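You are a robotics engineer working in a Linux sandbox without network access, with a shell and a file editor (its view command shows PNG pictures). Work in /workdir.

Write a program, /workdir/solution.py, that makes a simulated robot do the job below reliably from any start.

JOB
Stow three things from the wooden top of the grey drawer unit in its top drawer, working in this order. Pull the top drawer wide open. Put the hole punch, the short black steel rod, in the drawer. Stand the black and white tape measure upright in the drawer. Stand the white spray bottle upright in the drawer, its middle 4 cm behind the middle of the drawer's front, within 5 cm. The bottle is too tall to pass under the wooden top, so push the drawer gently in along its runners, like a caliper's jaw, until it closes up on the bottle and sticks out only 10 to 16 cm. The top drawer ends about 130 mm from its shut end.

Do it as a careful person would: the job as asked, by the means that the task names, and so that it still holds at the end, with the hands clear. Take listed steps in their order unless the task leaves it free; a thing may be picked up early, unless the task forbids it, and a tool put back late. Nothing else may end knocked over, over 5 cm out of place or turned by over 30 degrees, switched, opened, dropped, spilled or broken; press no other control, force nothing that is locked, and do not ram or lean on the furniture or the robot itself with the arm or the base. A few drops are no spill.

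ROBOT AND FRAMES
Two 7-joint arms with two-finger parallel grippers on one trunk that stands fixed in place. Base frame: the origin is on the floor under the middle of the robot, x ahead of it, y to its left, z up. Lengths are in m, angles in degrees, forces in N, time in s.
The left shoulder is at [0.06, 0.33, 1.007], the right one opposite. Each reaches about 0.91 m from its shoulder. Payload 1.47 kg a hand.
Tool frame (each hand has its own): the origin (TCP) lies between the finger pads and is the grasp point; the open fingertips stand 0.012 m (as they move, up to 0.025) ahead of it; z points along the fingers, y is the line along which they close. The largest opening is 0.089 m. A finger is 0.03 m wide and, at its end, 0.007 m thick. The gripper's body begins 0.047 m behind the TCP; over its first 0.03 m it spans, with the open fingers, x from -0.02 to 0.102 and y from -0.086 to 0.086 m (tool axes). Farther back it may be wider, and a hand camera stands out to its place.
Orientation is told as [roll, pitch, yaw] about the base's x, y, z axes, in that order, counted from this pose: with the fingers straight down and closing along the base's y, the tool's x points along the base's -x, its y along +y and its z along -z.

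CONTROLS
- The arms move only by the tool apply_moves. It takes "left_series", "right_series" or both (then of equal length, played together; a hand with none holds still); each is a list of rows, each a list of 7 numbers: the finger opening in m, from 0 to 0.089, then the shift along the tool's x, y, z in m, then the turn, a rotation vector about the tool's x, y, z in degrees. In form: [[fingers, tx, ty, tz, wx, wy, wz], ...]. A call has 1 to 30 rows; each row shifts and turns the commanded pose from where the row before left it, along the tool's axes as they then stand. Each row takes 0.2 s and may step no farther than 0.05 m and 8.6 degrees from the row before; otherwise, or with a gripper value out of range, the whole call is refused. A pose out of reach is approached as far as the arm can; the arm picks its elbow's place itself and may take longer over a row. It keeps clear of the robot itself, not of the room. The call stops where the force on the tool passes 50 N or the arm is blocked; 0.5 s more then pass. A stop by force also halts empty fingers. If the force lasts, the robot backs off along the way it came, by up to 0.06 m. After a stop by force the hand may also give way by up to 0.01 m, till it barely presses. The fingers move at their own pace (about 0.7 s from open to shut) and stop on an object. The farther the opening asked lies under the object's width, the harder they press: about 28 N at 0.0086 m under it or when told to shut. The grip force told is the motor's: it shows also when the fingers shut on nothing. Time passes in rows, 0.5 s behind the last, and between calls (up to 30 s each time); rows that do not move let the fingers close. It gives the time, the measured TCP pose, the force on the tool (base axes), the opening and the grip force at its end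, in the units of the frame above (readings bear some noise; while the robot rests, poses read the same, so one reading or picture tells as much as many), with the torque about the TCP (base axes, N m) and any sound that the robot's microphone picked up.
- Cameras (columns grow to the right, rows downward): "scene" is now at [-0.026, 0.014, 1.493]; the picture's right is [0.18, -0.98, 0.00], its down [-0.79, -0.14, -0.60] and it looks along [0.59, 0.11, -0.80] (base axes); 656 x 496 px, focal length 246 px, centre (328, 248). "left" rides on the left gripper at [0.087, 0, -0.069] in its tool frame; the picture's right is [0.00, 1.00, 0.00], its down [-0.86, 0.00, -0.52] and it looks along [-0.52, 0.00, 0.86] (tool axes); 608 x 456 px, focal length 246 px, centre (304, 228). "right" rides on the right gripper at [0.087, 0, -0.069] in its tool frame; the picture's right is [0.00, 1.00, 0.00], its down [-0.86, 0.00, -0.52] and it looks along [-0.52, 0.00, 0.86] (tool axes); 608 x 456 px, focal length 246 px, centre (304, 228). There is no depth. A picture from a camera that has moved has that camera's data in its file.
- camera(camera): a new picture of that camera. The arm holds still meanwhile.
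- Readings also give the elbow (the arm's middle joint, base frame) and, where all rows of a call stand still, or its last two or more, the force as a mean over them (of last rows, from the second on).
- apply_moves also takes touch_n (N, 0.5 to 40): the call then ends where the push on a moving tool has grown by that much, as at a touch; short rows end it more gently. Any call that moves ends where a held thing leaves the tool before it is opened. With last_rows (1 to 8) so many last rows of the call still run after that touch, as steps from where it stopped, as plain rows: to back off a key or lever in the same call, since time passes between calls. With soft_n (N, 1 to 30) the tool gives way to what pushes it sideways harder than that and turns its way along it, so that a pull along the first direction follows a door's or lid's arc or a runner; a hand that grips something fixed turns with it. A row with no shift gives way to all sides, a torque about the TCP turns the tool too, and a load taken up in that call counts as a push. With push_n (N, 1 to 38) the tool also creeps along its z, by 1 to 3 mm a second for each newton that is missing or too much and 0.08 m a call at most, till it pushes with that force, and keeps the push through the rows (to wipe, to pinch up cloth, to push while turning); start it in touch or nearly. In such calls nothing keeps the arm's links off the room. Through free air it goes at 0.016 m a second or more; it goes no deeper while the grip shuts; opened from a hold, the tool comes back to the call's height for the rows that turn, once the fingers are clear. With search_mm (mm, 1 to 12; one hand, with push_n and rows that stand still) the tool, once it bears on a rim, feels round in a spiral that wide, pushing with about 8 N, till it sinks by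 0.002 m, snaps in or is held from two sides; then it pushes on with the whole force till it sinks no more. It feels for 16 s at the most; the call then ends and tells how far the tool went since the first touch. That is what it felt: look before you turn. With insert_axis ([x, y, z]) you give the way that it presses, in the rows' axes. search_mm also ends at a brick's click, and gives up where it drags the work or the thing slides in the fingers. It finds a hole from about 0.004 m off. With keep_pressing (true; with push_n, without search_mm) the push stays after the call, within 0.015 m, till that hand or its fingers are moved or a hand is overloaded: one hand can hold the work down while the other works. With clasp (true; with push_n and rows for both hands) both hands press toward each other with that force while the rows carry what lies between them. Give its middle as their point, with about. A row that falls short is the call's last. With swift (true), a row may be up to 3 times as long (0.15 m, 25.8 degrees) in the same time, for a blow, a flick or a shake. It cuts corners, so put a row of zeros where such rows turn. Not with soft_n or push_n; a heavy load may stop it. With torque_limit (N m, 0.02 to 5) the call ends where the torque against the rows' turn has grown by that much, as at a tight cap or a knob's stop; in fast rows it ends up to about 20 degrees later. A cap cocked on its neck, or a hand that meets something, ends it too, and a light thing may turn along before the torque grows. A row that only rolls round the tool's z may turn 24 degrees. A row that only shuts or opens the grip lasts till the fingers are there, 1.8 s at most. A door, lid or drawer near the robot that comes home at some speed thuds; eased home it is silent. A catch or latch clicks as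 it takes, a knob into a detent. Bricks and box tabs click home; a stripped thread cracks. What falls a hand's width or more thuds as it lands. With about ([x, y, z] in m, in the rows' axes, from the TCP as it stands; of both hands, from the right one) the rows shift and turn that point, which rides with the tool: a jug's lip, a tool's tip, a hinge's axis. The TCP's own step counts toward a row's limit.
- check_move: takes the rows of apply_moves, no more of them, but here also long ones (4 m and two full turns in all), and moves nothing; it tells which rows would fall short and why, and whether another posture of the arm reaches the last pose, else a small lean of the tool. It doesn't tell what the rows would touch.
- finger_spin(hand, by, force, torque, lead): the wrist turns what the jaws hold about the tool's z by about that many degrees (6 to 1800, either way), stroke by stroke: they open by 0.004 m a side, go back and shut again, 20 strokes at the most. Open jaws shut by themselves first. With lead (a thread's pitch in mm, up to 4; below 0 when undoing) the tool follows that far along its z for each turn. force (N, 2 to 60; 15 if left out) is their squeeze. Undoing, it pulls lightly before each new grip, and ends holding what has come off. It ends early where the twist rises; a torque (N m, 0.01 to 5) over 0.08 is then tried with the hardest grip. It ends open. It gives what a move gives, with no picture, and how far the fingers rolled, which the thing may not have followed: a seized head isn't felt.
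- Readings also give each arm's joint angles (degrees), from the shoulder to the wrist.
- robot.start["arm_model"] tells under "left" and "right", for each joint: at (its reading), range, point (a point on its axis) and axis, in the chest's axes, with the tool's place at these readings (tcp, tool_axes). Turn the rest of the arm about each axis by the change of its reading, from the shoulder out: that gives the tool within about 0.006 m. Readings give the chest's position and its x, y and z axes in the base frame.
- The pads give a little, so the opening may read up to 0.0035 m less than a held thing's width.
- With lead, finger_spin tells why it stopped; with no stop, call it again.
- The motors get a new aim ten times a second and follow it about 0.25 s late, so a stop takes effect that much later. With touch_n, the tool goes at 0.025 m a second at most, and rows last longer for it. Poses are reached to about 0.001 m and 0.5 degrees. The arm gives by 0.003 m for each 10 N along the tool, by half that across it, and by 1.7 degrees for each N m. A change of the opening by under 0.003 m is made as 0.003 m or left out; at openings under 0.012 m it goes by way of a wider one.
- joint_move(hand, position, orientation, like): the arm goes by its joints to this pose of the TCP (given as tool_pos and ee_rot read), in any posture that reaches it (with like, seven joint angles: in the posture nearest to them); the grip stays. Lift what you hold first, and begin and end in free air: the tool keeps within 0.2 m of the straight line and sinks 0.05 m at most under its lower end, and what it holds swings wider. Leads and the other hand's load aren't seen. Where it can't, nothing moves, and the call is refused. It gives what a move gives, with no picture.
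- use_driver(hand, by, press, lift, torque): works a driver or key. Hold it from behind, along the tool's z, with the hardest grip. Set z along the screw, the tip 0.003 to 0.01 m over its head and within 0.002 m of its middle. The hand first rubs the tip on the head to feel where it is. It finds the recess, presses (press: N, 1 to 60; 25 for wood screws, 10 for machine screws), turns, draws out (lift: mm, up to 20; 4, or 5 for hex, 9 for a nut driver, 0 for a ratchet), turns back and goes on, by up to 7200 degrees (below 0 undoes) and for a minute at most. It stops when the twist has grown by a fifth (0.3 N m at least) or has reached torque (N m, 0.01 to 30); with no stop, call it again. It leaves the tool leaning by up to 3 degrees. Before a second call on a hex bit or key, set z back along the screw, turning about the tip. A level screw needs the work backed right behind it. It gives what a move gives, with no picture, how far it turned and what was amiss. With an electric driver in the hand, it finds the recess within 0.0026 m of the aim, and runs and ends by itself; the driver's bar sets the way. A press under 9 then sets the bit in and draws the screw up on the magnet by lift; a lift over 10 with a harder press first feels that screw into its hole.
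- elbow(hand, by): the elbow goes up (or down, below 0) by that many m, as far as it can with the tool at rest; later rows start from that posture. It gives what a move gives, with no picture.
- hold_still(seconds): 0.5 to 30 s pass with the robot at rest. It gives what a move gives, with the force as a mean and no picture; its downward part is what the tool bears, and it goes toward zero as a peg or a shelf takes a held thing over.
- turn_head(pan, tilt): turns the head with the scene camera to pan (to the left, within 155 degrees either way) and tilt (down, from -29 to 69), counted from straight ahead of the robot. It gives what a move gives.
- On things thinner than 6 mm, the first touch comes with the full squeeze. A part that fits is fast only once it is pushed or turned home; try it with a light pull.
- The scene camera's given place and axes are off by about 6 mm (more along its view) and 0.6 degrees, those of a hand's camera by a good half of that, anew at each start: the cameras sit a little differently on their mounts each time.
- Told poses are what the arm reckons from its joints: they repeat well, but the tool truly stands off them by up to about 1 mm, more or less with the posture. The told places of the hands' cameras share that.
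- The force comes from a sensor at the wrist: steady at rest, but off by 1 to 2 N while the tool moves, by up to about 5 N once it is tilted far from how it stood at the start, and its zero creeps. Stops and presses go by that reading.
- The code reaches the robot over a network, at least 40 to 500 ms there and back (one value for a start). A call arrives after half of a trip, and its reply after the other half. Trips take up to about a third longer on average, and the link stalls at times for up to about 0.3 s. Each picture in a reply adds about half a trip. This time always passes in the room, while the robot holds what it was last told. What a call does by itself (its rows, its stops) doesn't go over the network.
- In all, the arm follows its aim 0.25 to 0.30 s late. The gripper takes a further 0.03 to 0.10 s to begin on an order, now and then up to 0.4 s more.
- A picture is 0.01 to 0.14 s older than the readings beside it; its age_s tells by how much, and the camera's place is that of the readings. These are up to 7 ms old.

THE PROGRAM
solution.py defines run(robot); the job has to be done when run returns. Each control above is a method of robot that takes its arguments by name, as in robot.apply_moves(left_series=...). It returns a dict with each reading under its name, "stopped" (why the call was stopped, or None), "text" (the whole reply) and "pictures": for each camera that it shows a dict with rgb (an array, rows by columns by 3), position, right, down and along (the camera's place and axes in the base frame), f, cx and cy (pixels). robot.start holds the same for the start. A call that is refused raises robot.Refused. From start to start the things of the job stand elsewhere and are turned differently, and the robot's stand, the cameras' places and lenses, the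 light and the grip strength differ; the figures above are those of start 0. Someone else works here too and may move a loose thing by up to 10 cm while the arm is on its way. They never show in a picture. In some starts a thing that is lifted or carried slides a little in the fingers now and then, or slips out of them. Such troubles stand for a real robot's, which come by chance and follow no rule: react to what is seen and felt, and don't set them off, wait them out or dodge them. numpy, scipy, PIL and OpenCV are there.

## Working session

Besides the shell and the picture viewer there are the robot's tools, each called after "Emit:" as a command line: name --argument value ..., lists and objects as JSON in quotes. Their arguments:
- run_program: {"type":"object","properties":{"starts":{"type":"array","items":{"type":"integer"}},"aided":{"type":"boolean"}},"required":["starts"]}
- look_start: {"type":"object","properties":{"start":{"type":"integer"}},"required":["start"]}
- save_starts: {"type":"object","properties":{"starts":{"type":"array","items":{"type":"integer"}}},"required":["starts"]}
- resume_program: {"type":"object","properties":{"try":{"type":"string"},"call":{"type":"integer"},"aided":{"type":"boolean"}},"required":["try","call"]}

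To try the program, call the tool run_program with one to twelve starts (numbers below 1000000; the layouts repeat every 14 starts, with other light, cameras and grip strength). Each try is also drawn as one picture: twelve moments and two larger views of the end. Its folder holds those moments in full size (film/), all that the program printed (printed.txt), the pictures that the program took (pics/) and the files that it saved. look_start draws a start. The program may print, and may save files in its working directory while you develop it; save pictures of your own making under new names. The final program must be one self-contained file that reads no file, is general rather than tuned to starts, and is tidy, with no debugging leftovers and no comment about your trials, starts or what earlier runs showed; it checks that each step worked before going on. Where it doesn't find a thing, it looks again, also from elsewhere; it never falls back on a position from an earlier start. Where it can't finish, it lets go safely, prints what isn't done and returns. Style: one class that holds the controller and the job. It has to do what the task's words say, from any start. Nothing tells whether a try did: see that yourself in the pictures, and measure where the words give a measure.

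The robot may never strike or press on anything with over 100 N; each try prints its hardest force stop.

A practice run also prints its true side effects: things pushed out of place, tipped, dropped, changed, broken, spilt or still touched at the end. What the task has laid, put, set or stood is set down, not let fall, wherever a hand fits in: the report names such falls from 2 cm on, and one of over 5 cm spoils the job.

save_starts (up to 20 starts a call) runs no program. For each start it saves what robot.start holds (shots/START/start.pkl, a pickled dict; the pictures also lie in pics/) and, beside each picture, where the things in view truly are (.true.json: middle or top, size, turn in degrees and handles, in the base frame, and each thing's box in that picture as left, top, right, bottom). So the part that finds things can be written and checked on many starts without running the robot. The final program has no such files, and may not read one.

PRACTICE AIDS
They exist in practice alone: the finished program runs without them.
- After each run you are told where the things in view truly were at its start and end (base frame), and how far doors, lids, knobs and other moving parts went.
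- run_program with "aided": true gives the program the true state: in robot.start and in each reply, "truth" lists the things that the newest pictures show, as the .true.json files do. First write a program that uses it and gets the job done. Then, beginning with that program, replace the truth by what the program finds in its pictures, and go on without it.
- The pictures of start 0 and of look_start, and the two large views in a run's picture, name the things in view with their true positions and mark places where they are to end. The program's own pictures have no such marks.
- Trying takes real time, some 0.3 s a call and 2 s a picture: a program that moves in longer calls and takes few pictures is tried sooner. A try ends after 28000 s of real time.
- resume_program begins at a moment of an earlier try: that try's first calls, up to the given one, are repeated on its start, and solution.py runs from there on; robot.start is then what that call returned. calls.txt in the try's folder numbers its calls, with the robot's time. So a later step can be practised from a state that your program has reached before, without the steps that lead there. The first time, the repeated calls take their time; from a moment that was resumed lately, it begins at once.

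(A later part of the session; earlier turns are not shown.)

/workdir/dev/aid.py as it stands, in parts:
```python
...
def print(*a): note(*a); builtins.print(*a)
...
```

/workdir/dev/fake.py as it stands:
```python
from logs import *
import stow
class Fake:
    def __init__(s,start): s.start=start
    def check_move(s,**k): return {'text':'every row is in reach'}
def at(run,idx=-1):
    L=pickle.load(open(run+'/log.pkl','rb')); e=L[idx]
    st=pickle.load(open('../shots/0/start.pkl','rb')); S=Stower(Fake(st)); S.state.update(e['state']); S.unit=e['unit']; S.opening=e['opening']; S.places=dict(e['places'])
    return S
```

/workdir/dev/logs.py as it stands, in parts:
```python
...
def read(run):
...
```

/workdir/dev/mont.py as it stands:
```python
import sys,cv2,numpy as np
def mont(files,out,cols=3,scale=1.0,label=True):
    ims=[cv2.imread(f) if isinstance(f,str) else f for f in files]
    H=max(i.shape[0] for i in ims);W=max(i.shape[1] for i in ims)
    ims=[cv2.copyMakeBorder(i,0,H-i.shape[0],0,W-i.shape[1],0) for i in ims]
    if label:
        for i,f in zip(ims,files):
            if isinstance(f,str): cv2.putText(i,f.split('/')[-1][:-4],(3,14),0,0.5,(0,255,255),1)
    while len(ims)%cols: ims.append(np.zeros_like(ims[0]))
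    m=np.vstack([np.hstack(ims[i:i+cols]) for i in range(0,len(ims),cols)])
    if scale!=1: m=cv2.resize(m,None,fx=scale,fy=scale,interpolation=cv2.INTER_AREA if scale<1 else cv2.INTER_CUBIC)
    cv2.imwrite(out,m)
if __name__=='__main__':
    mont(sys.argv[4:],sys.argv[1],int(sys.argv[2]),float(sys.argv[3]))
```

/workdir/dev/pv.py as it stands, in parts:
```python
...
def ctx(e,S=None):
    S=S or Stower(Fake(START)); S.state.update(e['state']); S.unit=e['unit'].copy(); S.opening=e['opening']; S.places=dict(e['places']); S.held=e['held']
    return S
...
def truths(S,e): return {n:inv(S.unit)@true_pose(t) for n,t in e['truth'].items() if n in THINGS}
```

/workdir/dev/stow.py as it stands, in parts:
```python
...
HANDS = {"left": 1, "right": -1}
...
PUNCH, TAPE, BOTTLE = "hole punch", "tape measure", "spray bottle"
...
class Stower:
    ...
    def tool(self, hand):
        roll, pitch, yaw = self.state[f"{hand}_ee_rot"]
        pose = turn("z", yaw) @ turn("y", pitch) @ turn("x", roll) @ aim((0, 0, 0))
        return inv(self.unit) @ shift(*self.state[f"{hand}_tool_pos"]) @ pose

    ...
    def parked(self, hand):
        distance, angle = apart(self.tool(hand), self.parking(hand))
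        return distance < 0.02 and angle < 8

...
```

```bash
cd /workdir/runs; awk '/PLAN tape/{f=1} f' 014_start11/log.txt | grep -v CHECK | sed 's/ q \[[^]]*\]//' | cut -c1-250 | head -90
```

```text
PLAN tape measure None cpu 8.4
PLAN spray bottle right z [0.49, 0.11, -0.87] x [0.84, 0.19, 0.5] [-0.011, 0.0, 0.252] 0.027 cpu 1.1
  213.2 r n30  [0.0551, 0.0988, 0.3367] F [0.5, 0.6, 0.4] M [-0.08, 0.09, -0.03] w 0.0716 st 0.0 
INSPECT 29 spray@[0.111, 0.116, 0.0] e[-4, 1, 0] 1° tilt0 up1.0 sc 420.8 ag 0.79 mv 4 before [-2, -3, 0] 1° tilt0 up1.0
  216.1 r n3  [0.0753, 0.107, 0.2965] F [0.9, 0.2, 0.3] M [-0.02, 0.11, 0.0] w 0.0716 st 0.0 
INSPECT 32 spray@[0.111, 0.116, 0.0] e[-4, 1, 0] 1° tilt0 up1.0 sc 412.8 ag 0.74 mv 0 before [-4, 1, 0] 1° tilt0 up1.0
  218.7 r n2  [0.076, 0.109, 0.2948] F [0.6, 0.0, 0.0] M [0.0, 0.07, 0.01] w 0.0716 st 0.0 
  221.4 r n10 {'touch_n': 3.0} [0.1005, 0.1135, 0.2519] F [0.7, 0.5, -0.2] M [-0.06, 0.07, -0.02] w 0.0716 st 0.0 
INSPECT 35 spray@[0.111, 0.116, 0.0] e[-4, 1, 0] 4° tilt0 up1.0 sc 370.1 ag 0.75 mv 0 before [-4, 1, 0] 1° tilt0 up1.0
  224.4 r n2  [0.1002, 0.1135, 0.2523] F [1.2, -0.3, 0.4] M [-0.08, 0.13, -0.05] w 0.024 st 0.0 
  226.0 r n4  [0.0996, 0.1135, 0.2759] F [0.9, 0.1, -8.2] M [-0.03, 0.17, 0.0] w 0.024 st 0.0 
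LOAD 38 spray@[0.105, 0.116, 0.031] e[-8, 0, 7] 0° tilt0 up1.0 seen tilt 1.0 sc 315.5 ag 0.85 mv 8 nominal [-5, 1, 0] 0° tilt0 up1.0
  230.6 r n9  [0.1295, -0.0739, 0.2781] F [0.7, 0.5, -7.8] M [-0.1, 0.32, -0.06] w 0.024 st 0.0 
  232.9 r n9 {'touch_n': 2.5} [0.1293, -0.0743, 0.2526] F [1.3, 0.2, -5.6] M [0.05, 0.13, -0.02] w 0.024 st 0.0 stopped in row 8 (right hand): TOUCH
  234.3 r n2  [0.1294, -0.0733, 0.2527] F [1.1, 0.2, -0.5] M [-0.02, 0.1, -0.02] w 0.0416 st 0.0 
  236.5 r n7  [0.0984, -0.0734, 0.3441] F [0.9, 0.2, -0.2] M [-0.02, 0.1, -0.02] w 0.0416 st 0.0 
  243.8 r n30  [-0.1891, -0.3268, 0.3056] F [0.8, 0.1, -0.1] M [0.0, 0.09, 0.04] w 0.088 st 0.0 
SURVEY 41 open 0.3450/0.3442 hole @[-0.089, 0.131, -0.135] e[0, 1, -1] -1° tilt87 up1.0 | tape @[0.314, 0.181, 0.0] e[1, -4, 1] -0° tilt1 up1.0 | spray@[0.143, -0.079, 0.0] e[-3, -3, 0] -0° tilt0 up1.0 ['spra 387', 'tape 90', 'hole 26'] cpu 3.4
PLAN tape measure left z [0.47, -0.18, -0.87] x [0.81, -0.3, 0.5] [0.0, 0.0, 0.03] 0.072 cpu 0.7
  255.8 l n27  [0.2672, 0.1983, 0.1169] F [0.1, -0.1, -0.4] M [0.0, 0.0, 0.01] w 0.0888 st 0.0 
INSPECT 42 tape @[0.313, 0.185, 0.0] e[0, 0, 1] -0° tilt1 up1.0 sc 31.8 ag 0.95 mv 4 before [1, -4, 1] -0° tilt1 up1.0
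  257.8 l n3  [0.2893, 0.1937, 0.0729] F [-0.1, -0.2, -0.3] M [0.02, -0.01, 0.01] w 0.0888 st 0.0 
INSPECT 43 tape @[0.315, 0.184, 0.0] e[2, -1, 1] -0° tilt1 up1.0 sc 37.8 ag 0.95 mv 2 before [0, 0, 1] -0° tilt1 up1.0
  259.5 l n2  [0.2915, 0.1926, 0.073] F [0.0, 0.0, -0.1] M [0.0, 0.01, 0.0] w 0.0888 st 0.0 
  262.3 l n10 {'touch_n': 3.0} [0.3147, 0.1846, 0.0301] F [0.2, -0.1, -0.3] M [0.0, 0.01, 0.0] w 0.0888 st 0.0 
INSPECT 44 tape @[0.314, 0.185, 0.0] e[1, 0, 1] -0° tilt1 up1.0 sc 54.8 ag 0.89 mv 1 before [2, -1, 1] -0° tilt1 up1.0
  264.5 l n2  [0.3149, 0.1846, 0.0304] F [-0.3, 0.2, -0.4] M [-0.07, -0.02, 0.0] w 0.072 st 0.0 
  266.1 l n4  [0.3151, 0.1843, 0.0551] F [0.1, -0.2, -3.0] M [0.01, 0.0, 0.01] w 0.072 st 0.0 
  272.9 l n27  [-0.0905, -0.1285, 0.0536] F [0.1, -0.2, -3.1] M [0.01, -0.01, 0.0] w 0.072 st 0.0 
  275.0 l n6  [-0.0918, -0.1296, -0.0496] F [0.4, -0.2, -2.9] M [0.02, 0.05, 0.01] w 0.072 st 0.0 
  278.5 l n15 {'touch_n': 2.5} [-0.0899, -0.1281, -0.1041] F [0.1, -0.6, -2.2] M [0.08, 0.04, 0.04] w 0.072 st 0.0 stopped in row 14 (left hand): TOUCH
  279.8 l n2  [-0.0898, -0.1282, -0.1041] F [0.4, -0.5, -0.1] M [0.06, 0.05, 0.03] w 0.0876 st 0.0 
  282.0 l n7  [-0.1193, -0.1201, -0.0123] F [0.1, -0.3, -0.1] M [0.04, 0.01, 0.02] w 0.0876 st 0.0 
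  289.2 l n30  [-0.1857, 0.3871, 0.2796] F [-0.1, -0.2, -0.1] M [0.04, -0.02, 0.02] w 0.0876 st 0.0 
  290.6 l n3  [-0.1916, 0.4333, 0.3058] F [0.4, -0.1, -0.3] M [0.0, 0.03, -0.02] w 0.0876 st 0.0 
SURVEY 47 open 0.3450/0.3442 hole @[-0.089, 0.131, -0.135] e[0, 1, -1] -1° tilt87 up1.0 | tape @[-0.09, -0.128, -0.135] e[0, 0, 0] -0° tilt1 up1.0 | spray@[0.143, -0.079, 0.0] e[-3, -3, 0] -0° tilt0 up1.0 ['spra 391', 'tape 62', 'hole 26'] cpu 3.3
PLAN spray bottle right z [0.35, -0.0, -0.94] x [0.94, -0.0, 0.35] [-0.008, 0.0, 0.252] 0.027 cpu 0.7
  301.9 r n24  [0.0985, -0.0792, 0.3458] F [0.9, -0.5, -0.6] M [0.1, 0.1, 0.02] w 0.072 st 0.1 
INSPECT 50 spray@[0.144, -0.075, 0.0] e[-2, 1, 0] -0° tilt0 up1.0 sc 320.8 ag 0.71 mv 4 before [-3, -3, 0] -0° tilt0 up1.0
  304.8 r n3  [0.1179, -0.0758, 0.2989] F [0.7, 0.7, 0.0] M [-0.11, 0.09, -0.04] w 0.072 st 0.0 
INSPECT 53 spray@[0.145, -0.074, 0.0] e[-1, 2, 0] 1° tilt0 up1.0 sc 333.2 ag 0.70 mv 1 before [-2, 1, 0] -0° tilt0 up1.0
  307.5 r n2  [0.119, -0.0749, 0.2985] F [0.8, 0.2, -0.1] M [-0.01, 0.11, -0.01] w 0.072 st 0.0 
  310.2 r n10 {'touch_n': 3.0} [0.1361, -0.0746, 0.2523] F [0.7, 0.3, -0.1] M [-0.04, 0.09, -0.02] w 0.072 st 0.0 
INSPECT 56 spray@[0.143, -0.075, 0.0] e[-3, 1, 0] 3° tilt0 up1.0 sc 321.1 ag 0.74 mv 2 before [-1, 2, 0] 1° tilt0 up1.0
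  313.3 r n2  [0.1358, -0.0746, 0.2527] F [1.1, -0.4, 0.1] M [-0.05, 0.15, -0.05] w 0.024 st 0.0 
  315.0 r n4  [0.1358, -0.0739, 0.2769] F [0.6, -0.1, -8.1] M [0.02, 0.15, -0.01] w 0.024 st 0.0 
LOAD 59 spray@[0.136, -0.074, 0.033] e[-9, 1, 9] 0° tilt0 up1.0 seen tilt 1.0 sc 260.8 ag 0.87 mv 11 nominal [-2, 1, 1] 0° tilt0 up1.0
  322.1 r n21  [-0.0707, -0.0069, 0.277] F [0.7, 0.5, -8.4] M [-0.08, 0.1, 0.02] w 0.024 st 0.0 
  324.3 r n6  [-0.0695, -0.0064, 0.1732] F [0.7, -0.1, -0.3] M [0.04, 0.1, 0.04] w 0.0 st 0.0 stopped in row 6 (right hand): the held thing left the tool
Trouble: the right hand did not arrive: stopped in row 6 (right hand): the held thing left the tool; the commanded pose is now the measured one.
  325.7 r n2  [-0.0695, -0.0065, 0.1733] F [1.0, -0.1, -0.1] M [0.04, 0.14, 0.05] w 0.018 st 0.0 
MOVED 325.7 hole punch (0.401, 0.076, 0.767, -179.0, 87) -> (0.402, 0.077, 0.767, 166.0, 87)
MOVED 325.7 spray bottle (0.451, 0.117, 0.857, 56.0, 69) -> (0.405, 0.104, 0.822, 4.0, 75)
  327.9 r n7  [-0.0702, -0.0269, 0.2697] F [0.9, 0.1, 0.0] M [0.01, 0.11, 0.03] w 0.018 st 0.0 
  335.2 r n30  [-0.1699, -0.2761, 0.2986] F [0.8, 0.5, -0.2] M [-0.04, 0.11, 0.03] w 0.0876 st 0.0 
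  337.2 r n6  [-0.1894, -0.3269, 0.3041] F [0.8, 0.3, -0.2] M [-0.02, 0.09, 0.01] w 0.0876 st 0.0 
  JM right 339.0 [-2.5, -51.9, -16.4, 123.4, 10.8, 92.6, 122.7] None
  350.3 l n30  [-0.1975, 0.2112, 0.3162] F [0.4, 0.2, -0.1] M [-0.03, 0.06, 0.02] w 0.0876 st 0.0 
  355.9 l n24  [-0.2001, 0.1006, 0.3207] F [0.3, -0.2, -0.3] M [0.03, 0.06, 0.01] w 0.0876 st 0.7 
  365.6 l n30  [-0.1958, 0.2389, 0.3139] F [0.2, -0.3, -0.2] M [0.04, 0.02, -0.01] w 0.0876 st 0.0 
  371.2 l n24  [-0.1894, 0.4333, 0.3045] F [0.1, -0.3, -0.1] M [0.03, 0.01, 0.01] w 0.0876 st 0.0 
SURVEY 63 open 0.3450/0.3442 hole @[0.069, -0.208, -0.135] e[157, -339, -1] 7° tilt87 up1.0 BAD | tape @[-0.09, -0.128, -0.135] e[0, 0, 0] -0° tilt1 up1.0 | spray@[-0.069, 0.032, -0.106] e[12, -126, 102] -6° tilt75 up0.0 BAD ['spra 37', 'tape 62', 'h
PLAN spray bottle None cpu 0.0
PLAN tape measure left z [0.0, -0.01, -1.0] x [0.26, 0.96, -0.0] [0.0, 0.0, 0.035] 0.032 cpu 1.1
  379.0 l n27  [-0.091, -0.1276, -0.0006] F [0.7, -0.4, 0.6] M [0.05, 0.12, -0.01] w 0.0764 st 0.0 
INSPECT 64 tape @[-0.089, -0.128, -0.135] e[1, 0, 0] 1° tilt1 up1.0 sc 21.9 ag 0.88 mv 1 before [0, 0, 0] -0° tilt1 up1.0
  380.8 l n3  [-0.0888, -0.1279, -0.0499] F [0.5, -0.2, 0.3] M [0.02, 0.08, 0.0] w 0.0764 st 0.0 
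INSPECT 65 tape @[-0.089, -0.126, -0.135] e[1, 2, 0] -0° tilt1 up1.0 sc 23.2 ag 0.71 mv 2 before [1, 0, 0] 1° tilt1 up1.0
  382.5 l n2  [-0.0896, -0.1253, -0.05] F [0.4, -0.5, -0.3] M [0.08, 0.06, 0.0] w 0.0764 st 0.0 
  385.5 l n11 {'touch_n': 3.0} [-0.088, -0.126, -0.1001] F [0.7, -0.4, -0.2] M [0.06, 0.1, 0.0] w 0.0764 st 0.0 
INSPECT 66 tape @[-0.089, -0.125, -0.135] e[1, 3, 0] -0° tilt1 up1.0 sc 38.6 ag 0.88 mv 1 before [1, 2, 0] -0° tilt1 up1.0
  387.8 l n2  [-0.088, -0.1259, -0.0997] F [0.7, 0.1, 0.3] M [-0.01, 0.19, -0.01] w 0.032 st 0.0 
  389.4 l n4  [-0.0875, -0.1258, -0.0753] F [0.5, -0.2, -2.9] M [0.03, 0.08, 0.0] w 0.032 st 0.0 
  392.5 l n9  [-0.0905, -0.1307, -0.0744] F [0.4, -0.1, -2.8] M [0.02, 0.06, 0.0] w 0.032 st 0.0 
  394.8 l n9 {'touch_n': 2.5} [-0.0902, -0.1297, -0.0997] F [0.5, -0.2, -2.1] M [0.0, 0.08, 0.0] w 0.032 st 0.0 stopped in row 8 (left hand): TOUCH
  396.2 l n2  [-0.0901, -0.1297, -0.0997] F [0.3, -0.1, -0.2] M [0.02, 0.06, 0.0] w 0.0496 st 0.0 
  398.6 l n8  [-0.0898, -0.1296, 0.0003] F [0.5, 0.1, -0.5] M [-0.01, 0.07, 0.0] w 0.0496 st 0.0 
  405.2 l n27  [-0.1911, 0.4317, 0.3075] F [0.4, -0.4, -0.2] M [0.05, 0.04, 0.0] w 0.0876 st 0.0 
  416.1 l n30  [-0.1954, 0.1954, 0.3161] F [0.7, 0.3, -0.3] M [-0.02, 0.09, 0.03] w 0.0876 st 0.0 
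  420.5 l n18  [-0.1985, 0.0999, 0.3202] F [0.4, -0.2, 0.0] M [0.04, 0.06, 0.0] w 0.0876 st 0.7 
  430.0 l n30  [-0.1942, 0.2591, 0.3123] F [0.4, 0.1, -0.9] M [-0.04, 0.08, -0.01] w 0.0876 st 0.0 
  434.4 l n18  [-0.19, 0.4343, 0.3032] F [0.4, -0.6, -0.1] M [0.08, 0.05, 0.01] w 0.0876 st 0.0 
SURVEY 70 open 0.3450/0.3442 hole @[0.069, -0.208, -0.135] e[157, -339, -1] 7° tilt87 up1.0 BAD | tape @[-0.09, -0.14, -0.135] e[1, -8, 0] -0° tilt1 up1.0 | spray@[-0.061, 0.033, -0.106] e[20, -125, 102] -4° tilt75 up0.0 BAD ['spra 33', 'tape 66', 's
PLAN tape measure left z [0.0, -0.01, -1.0] x [0.26, 0.97, -0.01] [0.0, 0.0, 0.035] 0.032 cpu 1.1
  443.1 l n27  [-0.0878, -0.1392, 0.0016] F [0.6, -0.2, -0.3] M [0.03, 0.09, 0.0] w 0.0764 st 0.0 
INSPECT 71 tape @[-0.09, -0.133, -0.135] e[1, -1, 0] -0° tilt1 up1.0 sc 21.7 ag 0.87 mv 7 before [1, -8, 0] -0° tilt1 up1.0
  445.1 l n3  [-0.091, -0.1318, -0.0512] F [0.3, -0.3, -0.4] M [0.05, 0.05, 0.0] w 0.0764 st 0.0 
INSPECT 72 tape @[-0.09, -0.131, -0.135] e[1, 1, 0] -2° tilt1 up1.0 sc 22.9 ag 0.67 mv 2 before [1, -1, 0] -0° tilt1 up1.0
  447.6 l n2  [-0.0901, -0.1309, -0.0496] F [0.4, -0.5, -0.3] M [0.08, 0.05, 0.0] w 0.0764 st 0.0 
  450.6 l n11 {'touch_n': 3.0} [-0.0905, -0.1311, -0.1005] F [0.3, -0.4, 0.1] M [0.06, 0.04, 0.0] w 0.0764 st 0.0 
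```

View /workdir/runs/014_start11/film.png

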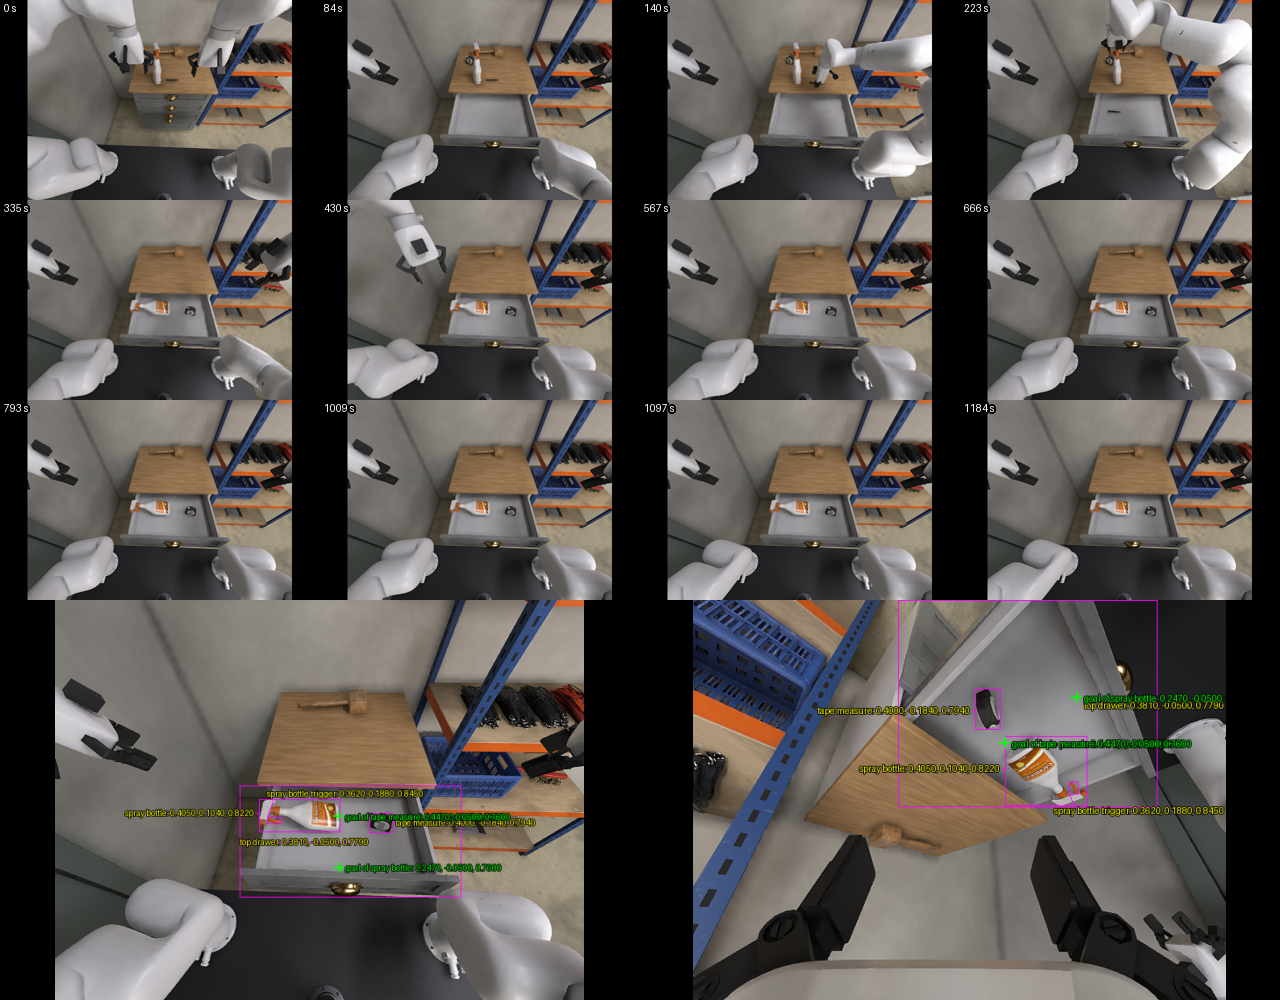

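```bash
cd /workdir/runs; awk '/PLAN spray/{f=1} f' 014_start2/log.txt | grep -v CHECK | sed 's/ q \[[^]]*\]//' | cut -c1-250 | head -60; grep -h -B1 -A0 "^LOAD" 014_*/log.txt | grep LOAD | cut -c1-200
```

```text
PLAN spray bottle left z [0.77, 0.48, -0.42] x [-0.36, -0.22, -0.91] [0.005, -0.006, 0.191] 0.027 cpu 1.4
  216.4 l n30  [-0.107, 0.2287, 0.2452] F [-0.3, -0.4, -0.3] M [0.07, -0.01, -0.03] w 0.072 st 0.0 
  220.0 l n15  [0.0941, 0.0795, 0.2338] F [-0.1, -0.4, 0.0] M [0.03, 0.01, 0.03] w 0.072 st 0.0 
INSPECT 29 spray@[0.174, 0.131, 0.0] e[-2, -2, 0] -2° tilt0 up1.0 sc 222.8 ag 0.85 mv 2 before [0, -2, 0] -5° tilt0 up1.0
  221.9 l n3  [0.1299, 0.101, 0.2124] F [0.0, -0.2, 0.0] M [0.03, 0.01, 0.01] w 0.072 st 0.0 
INSPECT 32 spray@[0.173, 0.129, 0.0] e[-3, -4, 0] 1° tilt0 up1.0 sc 218.4 ag 0.84 mv 2 before [-2, -2, 0] -2° tilt0 up1.0
  223.8 l n2  [0.1318, 0.0963, 0.2124] F [-0.4, -0.3, -0.2] M [0.05, -0.03, 0.0] w 0.072 st 0.0 
  226.4 l n10 {'touch_n': 3.0} [0.1679, 0.1244, 0.1916] F [0.0, -0.6, -0.1] M [0.05, 0.0, 0.04] w 0.072 st 0.0 
INSPECT 35 spray@[0.172, 0.127, 0.0] e[-4, -6, 0] 6° tilt0 up1.0 sc 196.8 ag 0.81 mv 2 before [-3, -4, 0] 1° tilt0 up1.0
  228.7 l n2  [0.1672, 0.1251, 0.1918] F [-0.3, 0.9, 2.4] M [0.01, -0.05, 0.06] w 0.0365 st 0.0 
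Trouble: the jaws missed the spray bottle.
  229.9 l n2  [0.1671, 0.1242, 0.191] F [0.1, -0.4, 0.2] M [0.0, 0.04, 0.05] w 0.0541 st 0.0 
  232.2 l n8  [0.1245, 0.0914, 0.2561] F [0.1, -0.1, -0.2] M [0.03, -0.02, 0.01] w 0.0541 st 0.0 
  239.2 l n30  [-0.1852, 0.2834, 0.2899] F [0.0, -0.4, 0.0] M [0.04, 0.0, -0.05] w 0.088 st 0.3 
  242.2 l n12  [-0.2381, 0.3803, 0.307] F [-0.2, -0.3, 0.0] M [0.04, -0.03, 0.0] w 0.088 st 0.0 
SURVEY 38 open 0.3957/0.3953 hole @[-0.091, 0.13, -0.135] e[0, 3, 0] 3° tilt88 up1.0 | tape @[-0.09, -0.131, -0.135] e[5, -4, 0] 0° tilt1 up1.0 | spray@[0.174, 0.131, 0.0] e[-3, -2, 0] 2° tilt0 up1.0 ['spra 355', 'tape 46', 'hole 20'] cpu 3.1
PLAN spray bottle left z [0.7, 0.58, -0.42] x [-0.33, -0.27, -0.91] [0.005, -0.006, 0.191] 0.027 cpu 1.3
  254.2 l n30  [-0.1067, 0.2199, 0.2458] F [-0.1, -0.2, 0.0] M [0.01, 0.01, 0.0] w 0.072 st 0.0 
  257.9 l n15  [0.097, 0.0673, 0.2347] F [0.0, -0.5, -0.1] M [0.06, 0.01, 0.04] w 0.072 st 0.0 
INSPECT 41 spray@[0.178, 0.131, 0.0] e[1, -2, 0] 4° tilt0 up1.0 sc 220.4 ag 0.84 mv 4 before [-3, -2, 0] 2° tilt0 up1.0
  259.8 l n3  [0.139, 0.0963, 0.2122] F [0.0, -0.4, 0.1] M [0.03, 0.02, 0.04] w 0.072 st 0.0 
INSPECT 44 spray@[0.176, 0.129, 0.0] e[-1, -4, 0] 4° tilt0 up1.0 sc 216.9 ag 0.84 mv 3 before [1, -2, 0] 4° tilt0 up1.0
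  261.6 l n2  [0.1358, 0.0946, 0.2123] F [-0.2, -0.3, -0.2] M [0.05, -0.01, 0.01] w 0.072 st 0.0 
  264.4 l n11 {'touch_n': 3.0} [0.1704, 0.1251, 0.1909] F [0.0, -0.1, 0.0] M [0.02, 0.02, 0.01] w 0.072 st 0.0 
INSPECT 47 spray@[0.174, 0.125, 0.0] e[-3, -8, 0] 7° tilt0 up1.0 sc 196.9 ag 0.83 mv 4 before [-1, -4, 0] 4° tilt0 up1.0
  266.6 l n2  [0.1701, 0.1252, 0.1916] F [-1.0, 1.1, 1.7] M [0.05, -0.05, 0.01] w 0.0365 st 0.0 
Trouble: the jaws missed the spray bottle.
  267.8 l n2  [0.1704, 0.1242, 0.1916] F [-0.2, -0.2, -0.2] M [0.04, -0.03, -0.01] w 0.0541 st 0.0 
  270.1 l n8  [0.1294, 0.0889, 0.2567] F [0.0, -0.3, -0.4] M [0.07, -0.03, 0.01] w 0.0541 st 0.0 
  277.1 l n30  [-0.1857, 0.2835, 0.2875] F [-0.1, 0.1, 0.0] M [-0.01, -0.02, -0.01] w 0.088 st 0.3 
  280.1 l n12  [-0.2387, 0.3808, 0.3041] F [-0.1, -0.3, -0.3] M [0.05, -0.03, 0.0] w 0.088 st 0.0 
SURVEY 50 open 0.3957/0.3953 hole @[-0.091, 0.13, -0.135] e[0, 3, 0] 3° tilt88 up1.0 | tape @[-0.09, -0.131, -0.135] e[5, -4, 0] 0° tilt1 up1.0 | spray@[0.176, 0.131, 0.0] e[-1, -2, 0] 6° tilt0 up1.0 ['spra 346', 'tape 45', 'hole 21'] cpu 3.2
PLAN spray bottle left z [0.67, 0.61, -0.42] x [-0.31, -0.29, -0.91] [0.005, -0.006, 0.191] 0.027 cpu 1.3
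  292.3 l n30  [-0.1072, 0.2166, 0.2452] F [-0.5, -0.5, 0.0] M [0.03, 0.0, -0.05] w 0.072 st 0.0 
  296.1 l n15  [0.0984, 0.068, 0.233] F [-0.3, -0.2, 0.3] M [0.0, 0.03, -0.01] w 0.072 st 0.0 
INSPECT 53 spray@[0.177, 0.131, 0.0] e[0, -2, 0] 6° tilt0 up1.0 sc 216.3 ag 0.83 mv 1 before [-1, -2, 0] 6° tilt0 up1.0
  297.6 l n3  [0.0993, 0.0677, 0.2328] F [-0.4, -0.6, -0.2] M [0.07, -0.02, 0.03] w 0.072 st 0.0 
Trouble: the left hand did not arrive: out of reach.
  298.8 l n2  [0.0992, 0.0674, 0.233] F [-0.2, -0.5, -0.1] M [0.05, 0.0, 0.02] w 0.088 st 0.0 
  299.7 l n8  [0.0981, 0.0675, 0.2333] F [-0.2, -0.6, 0.0] M [0.05, 0.0, 0.04] w 0.088 st 0.0 
  306.6 l n30  [-0.1726, 0.3003, 0.2758] F [-0.2, 0.2, 0.1] M [0.0, -0.04, -0.01] w 0.088 st 0.7 
  310.2 l n15  [-0.2398, 0.3799, 0.3057] F [-0.1, -0.1, -0.5] M [0.0, -0.03, -0.01] w 0.088 st 0.0 
  JM left 315.9 [-3.2, -51.6, -16.2, 123.3, 11.3, 92.8, 121.7] None
SURVEY 56 open 0.3957/0.3953 hole @[-0.091, 0.13, -0.135] e[0, 3, 0] 3° tilt88 up1.0 | tape @[-0.09, -0.131, -0.135] e[5, -4, 0] 0° tilt1 up1.0 | spray@[0.177, 0.132, 0.0] e[0, -1, 0] 6° tilt0 up1.0 ['spra 355', 'tape 46', 'hole 21'] cpu 3.1
PLAN spray bottle left z [0.67, 0.61, -0.42] x [-0.31, -0.29, -0.91] [0.005, -0.006, 0.191] 0.027 cpu 1.3
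  327.9 l n30  [-0.1054, 0.2187, 0.246] F [-0.4, -0.1, 0.3] M [-0.02, 0.0, -0.05] w 0.072 st 0.0 
  331.5 l n15  [0.1079, 0.0689, 0.2357] F [-0.2, -0.1, -0.1] M [0.04, -0.01, -0.02] w 0.072 st 0.0 
INSPECT 59 spray@[0.178, 0.131, 0.0] e[1, -2, 0] 6° tilt0 up1.0 sc 224.6 ag 0.84 mv 1 before [0, -1, 0] 6° tilt0 up1.0
  333.5 l n3  [0.1385, 0.0952, 0.2126] F [-0.5, -0.4, 0.2] M [0.04, -0.01, -0.02] w 0.072 st 0.0 
INSPECT 62 spray@[0.176, 0.129, 0.0] e[-1, -4, 0] 5° tilt0 up1.0 sc 214.9 ag 0.84 mv 3 before [1, -2, 0] 6° tilt0 up1.0
  335.2 l n2  [0.1365, 0.0942, 0.212] F [0.0, 0.3, 0.0] M [0.0, 0.02, -0.03] w 0.072 st 0.0 
  337.9 l n10 {'touch_n': 3.0} [0.1709, 0.1239, 0.1907] F [0.0, -0.4, -0.2] M [0.06, 0.0, 0.03] w 0.072 st 0.0 
INSPECT 65 spray@[0.175, 0.126, 0.0] e[-2, -7, 0] 8° tilt0 up1.0 sc 196.9 ag 0.82 mv 3 before [-1, -4, 0] 5° tilt0 up1.0
  340.2 l n2  [0.1709, 0.1244, 0.1917] F [-1.0, 1.2, 2.2] M [0.1, -0.02, 0.05] w 0.0368 st 0.0 
Trouble: the jaws missed the spray bottle.
  341.4 l n2  [0.171, 0.1244, 0.1906] F [0.1, -0.2, -0.3] M [0.05, 0.0, 0.03] w 0.0552 st 0.0 
  343.4 l n7  [0.1303, 0.0881, 0.2561] F [-0.1, -0.3, 0.0] M [0.02, 0.01, 0.02] w 0.0552 st 0.0 
  350.3 l n30  [-0.1741, 0.2574, 0.2831] F [-0.2, -0.6, 0.0] M [0.06, -0.01, -0.07] w 0.0883 st 0.6 
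  353.9 l n15  [-0.2405, 0.3804, 0.3038] F [-0.2, -0.3, -0.1] M [0.05, -0.03, 0.0] w 0.0883 st 0.0 
SURVEY 68 open 0.3957/0.3953 hole @[-0.091, 0.13, -0.135] e[0, 3, 0] 3° tilt88 up1.0 | tape @[-0.09, -0.131, -0.135] e[5, -4, 0] 0° tilt1 up1.0 | spray@[0.177, 0.13, 0.0] e[0, -3, 0] 5° tilt0 up1.0 ['spra 354', 'tape 46', 'hole 21'] cpu 3.0
LOAD 32 spray@[0.138, 0.2, 0.02] e[2, -15, -2] -0° tilt8 up1.0 BAD seen tilt 6.0 sc 353.1 ag 0.70 mv 27 nominal [-1, 12, 4] -0° tilt8 up1.0
LOAD 32 spray@[0.171, 0.163, 0.018] e[3, -3, -4] 0° tilt0 up1.0 seen tilt -0.0 sc 348.3 ag 0.72 mv 8 nominal [0, -1, 2] 0° tilt0 up1.0
LOAD 38 spray@[0.105, 0.116, 0.031] e[-8, 0, 7] 0° tilt0 up1.0 seen tilt 1.0 sc 315.5 ag 0.85 mv 8 nominal [-5, 1, 0] 0° tilt0 up1.0
LOAD 59 spray@[0.136, -0.074, 0.033] e[-9, 1, 9] 0° tilt0 up1.0 seen tilt 1.0 sc 260.8 ag 0.87 mv 11 nominal [-2, 1, 1] 0° tilt0 up1.0
LOAD 32 spray@[0.144, 0.148, 0.011] e[4, 1, -14] 3° tilt0 up1.0 seen tilt -0.5 sc 297.5 ag 0.78 mv 15 nominal [-1, -3, 0] 3° tilt0 up1.0
LOAD 131 spray@[0.175, 0.123, 0.021] e[-6, -5, 1] 9° tilt1 up1.0 seen tilt 1.6 sc 149.1 ag 0.83 mv 8 nominal [-1, -1, 6] 8° tilt1 up1.0
LOAD 32 spray@[0.151, 0.206, 0.026] e[0, 0, 2] 1° tilt0 up1.0 seen tilt 1.0 sc 337.3 ag 0.78 mv 5 nominal [0, -5, 1] 1° tilt0 up1.0
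LOAD 38 spray@[0.124, 0.21, 0.019] e[2, -2, -3] 0° tilt0 up1.0 seen tilt -1.0 sc 211.0 ag 0.74 mv 5 nominal [-1, -4, 1] 0° tilt0 up1.0
LOAD 32 spray@[0.144, 0.231, 0.025] e[-2, -2, 2] 0° tilt0 up1.0 seen tilt 0.0 sc 656.8 ag 0.91 mv 3 nominal [-3, -5, 1] 0° tilt0 up1.0
LOAD 32 spray@[0.142, 0.232, 0.023] e[7, -3, -2] -1° tilt0 up1.0 seen tilt 1.5 sc 350.3 ag 0.77 mv 5 nominal [2, -1, -1] -1° tilt0 up1.0
LOAD 47 spray@[-0.267, 0.02, -0.109] e[1, 15, 1] -0° tilt0 up1.0 BAD seen tilt -3.0 sc 163.4 ag 0.64 mv 13 nominal [0, 2, 0] -0° tilt0 up1.0
LOAD 32 spray@[0.172, 0.241, 0.018] e[9, -12, -1] 0° tilt7 up1.0 BAD seen tilt 6.5 sc 308.7 ag 0.73 mv 28 nominal [-7, 10, 5] 0° tilt7 up1.0
LOAD 47 spray@[-0.243, -0.032, -0.114] e[0, 6, -4] -0° tilt0 up1.0 seen tilt -1.0 sc 234.9 ag 0.80 mv 7 nominal [0, 0, -1] 0° tilt0 up1.0
LOAD 32 spray@[0.198, 0.061, 0.017] e[1, -3, -7] -8° tilt0 up1.0 seen tilt 2.9 sc 203.1 ag 0.75 mv 8 nominal [2, -4, 0] -8° tilt0 up1.0
LOAD 32 spray@[0.206, 0.255, 0.028] e[3, 3, 3] 0° tilt1 up1.0 seen tilt -1.0 sc 417.2 ag 0.84 mv 3 nominal [5, 4, 0] 0° tilt1 up1.0
```

```bash
cd /workdir/dev; cat > g1.py <<'EOF'
from pv import *
for run in sorted(sum((glob.glob('../runs/'+a) for a in sys.argv[1:]),[])):
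    try: L=read(run)
    except Exception: continue
    last=None; done=False
    for e in L:
        S=ctx(e)
        if e['tag']=='INSPECT' and BOTTLE in e['truth']: last=e; done=False
        if e['tag']=='LOAD' and e['held'] and e['held'][0]==BOTTLE and BOTTLE in e['truth'] and not done and last:
            done=True; h=[h for h in HANDS if not S.parked(h)][0]; S0=ctx(last); G=inv(truths(S0,last)[BOTTLE])@S0.tool(h)
            print(run[8:],h[0],'tcp',np.round(G[:3,3]*1000).tolist(),'z',np.round(G[:3,2],2).tolist(),'x',np.round(G[:3,0],2).tolist(),'w',e['state'][h+'_gripper_width'],e['state'][h+'_grip_force'],'tilt',e['truth'][BOTTLE]['tilt'])
EOF
python3 g1.py '009*' '010*' '013*' '014*' | sort -k8 -n | awk '!s[$4$5$6$8$10]++'
```

```text
009_start1 l tcp [-36.0, -1.0, 299.0] z [0.5, 0.0, -0.87] x [0.87, 0.0, 0.5] w 0.0241 27.9 tilt 0
009_start2 l tcp [51.0, -30.0, 188.0] z [-0.87, 0.5, 0.0] x [0.0, -0.0, 1.0] w 0.0307 28.6 tilt 0
009_start3 l tcp [-47.0, -2.0, 295.0] z [0.64, -0.0, -0.77] x [0.77, 0.0, 0.64] w 0.0239 13.8 tilt 0
009_start4 l tcp [-36.0, -2.0, 299.0] z [0.5, -0.0, -0.87] x [-0.87, -0.0, -0.5] w 0.0241 27.9 tilt 0
009_start5 r tcp [-55.0, -1.0, 288.0] z [0.77, 0.0, -0.64] x [-0.64, 0.0, -0.77] w 0.0239 27.8 tilt 0
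009_start6 l tcp [22.0, 0.0, 298.0] z [-0.5, 0.0, -0.87] x [-0.87, 0.0, 0.5] w 0.024 27.5 tilt 0
009_start7 l tcp [30.0, 0.0, 295.0] z [-0.64, 0.0, -0.77] x [-0.77, 0.0, 0.64] w 0.0241 28.2 tilt 0
010_start12 l tcp [-3.0, -0.0, 253.0] z [-0.65, 0.0, -0.76] x [0.76, 0.0, -0.65] w 0.0239 27.7 tilt 0
010_start13 l tcp [-3.0, -1.0, 252.0] z [-0.64, -0.0, -0.77] x [-0.77, -0.0, 0.64] w 0.0239 27.3 tilt 0
010_start2 l tcp [5.0, -5.0, 192.0] z [-0.58, 0.69, -0.42] x [0.27, -0.32, -0.91] w 0.0323 27.6 tilt 0
010_start2 r tcp [-0.0, 0.0, 252.0] z [-0.0, -0.0, -1.0] x [-1.0, 0.01, 0.0] w 0.024 27.9 tilt 0
010_start2 r tcp [0.0, 0.0, 251.0] z [0.0, 0.0, -1.0] x [-1.0, 0.0, 0.0] w 0.024 27.9 tilt 0
010_start3 l tcp [-14.0, 1.0, 252.0] z [0.65, 0.0, -0.76] x [-0.76, 0.0, -0.65] w 0.0239 27.9 tilt 0
010_start8 r tcp [4.0, 6.0, 190.0] z [-0.59, -0.69, -0.43] x [0.27, 0.33, -0.9] w 0.0324 27.9 tilt 0
010_start9 l tcp [-14.0, 0.0, 251.0] z [0.65, -0.0, -0.76] x [0.76, -0.0, 0.65] w 0.024 27.6 tilt 1
013_start0 l tcp [-6.0, -2.0, 252.0] z [-0.76, -0.0, -0.65] x [0.65, 0.0, -0.76] w 0.0241 27.7 tilt 1
013_start0 l tcp [1.0, -2.0, 251.0] z [0.0, 0.01, -1.0] x [-1.0, 0.01, -0.0] w 0.0241 28.0 tilt 0
013_start10 l tcp [-3.0, 3.0, 252.0] z [0.0, -0.0, -1.0] x [1.0, -0.04, 0.0] w 0.024 28.4 tilt 0
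013_start10 l tcp [8.0, -3.0, 192.0] z [-0.63, 0.65, -0.42] x [0.29, -0.31, -0.91] w 0.032 27.8 tilt 0
013_start11 r tcp [-14.0, 1.0, 251.0] z [0.5, -0.01, -0.87] x [0.87, 0.0, 0.5] w 0.024 26.6 tilt 0
013_start11 r tcp [-9.0, 1.0, 252.0] z [0.35, 0.01, -0.94] x [0.94, -0.01, 0.35] w 0.024 27.1 tilt 0
013_start12 l tcp [-6.0, -1.0, 254.0] z [-0.64, -0.01, -0.77] x [0.77, 0.01, -0.64] w 0.0239 27.4 tilt 2
014_start0 l tcp [-7.0, -1.0, 252.0] z [-0.77, -0.0, -0.64] x [0.64, 0.0, -0.77] w 0.0241 28.0 tilt 8
014_start1 l tcp [-9.0, -4.0, 252.0] z [0.5, 0.0, -0.87] x [0.87, 0.01, 0.5] w 0.0241 28.0 tilt 0
014_start11 r tcp [-10.0, 2.0, 252.0] z [0.35, 0.01, -0.94] x [0.94, 0.02, 0.35] w 0.024 27.0 tilt 0
014_start11 r tcp [-14.0, 1.0, 252.0] z [0.5, 0.01, -0.87] x [0.87, 0.01, 0.5] w 0.024 27.3 tilt 0
014_start13 l tcp [-2.0, 2.0, 252.0] z [-0.64, -0.04, -0.77] x [0.76, 0.04, -0.64] w 0.0319 27.8 tilt 0
014_start2 l tcp [7.0, -3.0, 192.0] z [-0.66, 0.62, -0.43] x [0.31, -0.29, -0.9] w 0.0323 27.7 tilt 1
014_start3 r tcp [-1.0, 2.0, 252.0] z [-0.93, 0.12, -0.34] x [0.34, -0.04, -0.94] w 0.0239 27.8 tilt 0
014_start4 l tcp [-12.0, 1.0, 253.0] z [0.5, 0.0, -0.87] x [0.87, 0.01, 0.5] w 0.0241 28.3 tilt 0
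014_start5 r tcp [-18.0, 0.0, 251.0] z [0.64, -0.0, -0.77] x [-0.77, 0.01, -0.64] w 0.0239 27.7 tilt 0
014_start6 l tcp [-5.0, 1.0, 251.0] z [-0.5, 0.0, -0.87] x [-0.87, 0.01, 0.5] w 0.0324 28.3 tilt 0
014_start6 l tcp [1.0, -4.0, 252.0] z [0.0, 0.0, -1.0] x [-1.0, 0.09, -0.0] w 0.024 27.5 tilt 0
014_start7 l tcp [-1.0, 2.0, 251.0] z [0.0, 0.0, -1.0] x [-1.0, -0.02, -0.0] w 0.0241 27.5 tilt 0
014_start7 l tcp [-4.0, 1.0, 252.0] z [-0.65, 0.02, -0.76] x [0.76, -0.02, -0.65] w 0.0241 27.2 tilt 7
014_start8 r tcp [1.0, 4.0, 190.0] z [-0.67, -0.61, -0.42] x [0.31, 0.28, -0.91] w 0.032 25.5 tilt 0
014_start9 l tcp [-9.0, 3.0, 253.0] z [0.64, 0.0, -0.77] x [-0.77, -0.0, -0.64] w 0.0312 27.8 tilt 1
```

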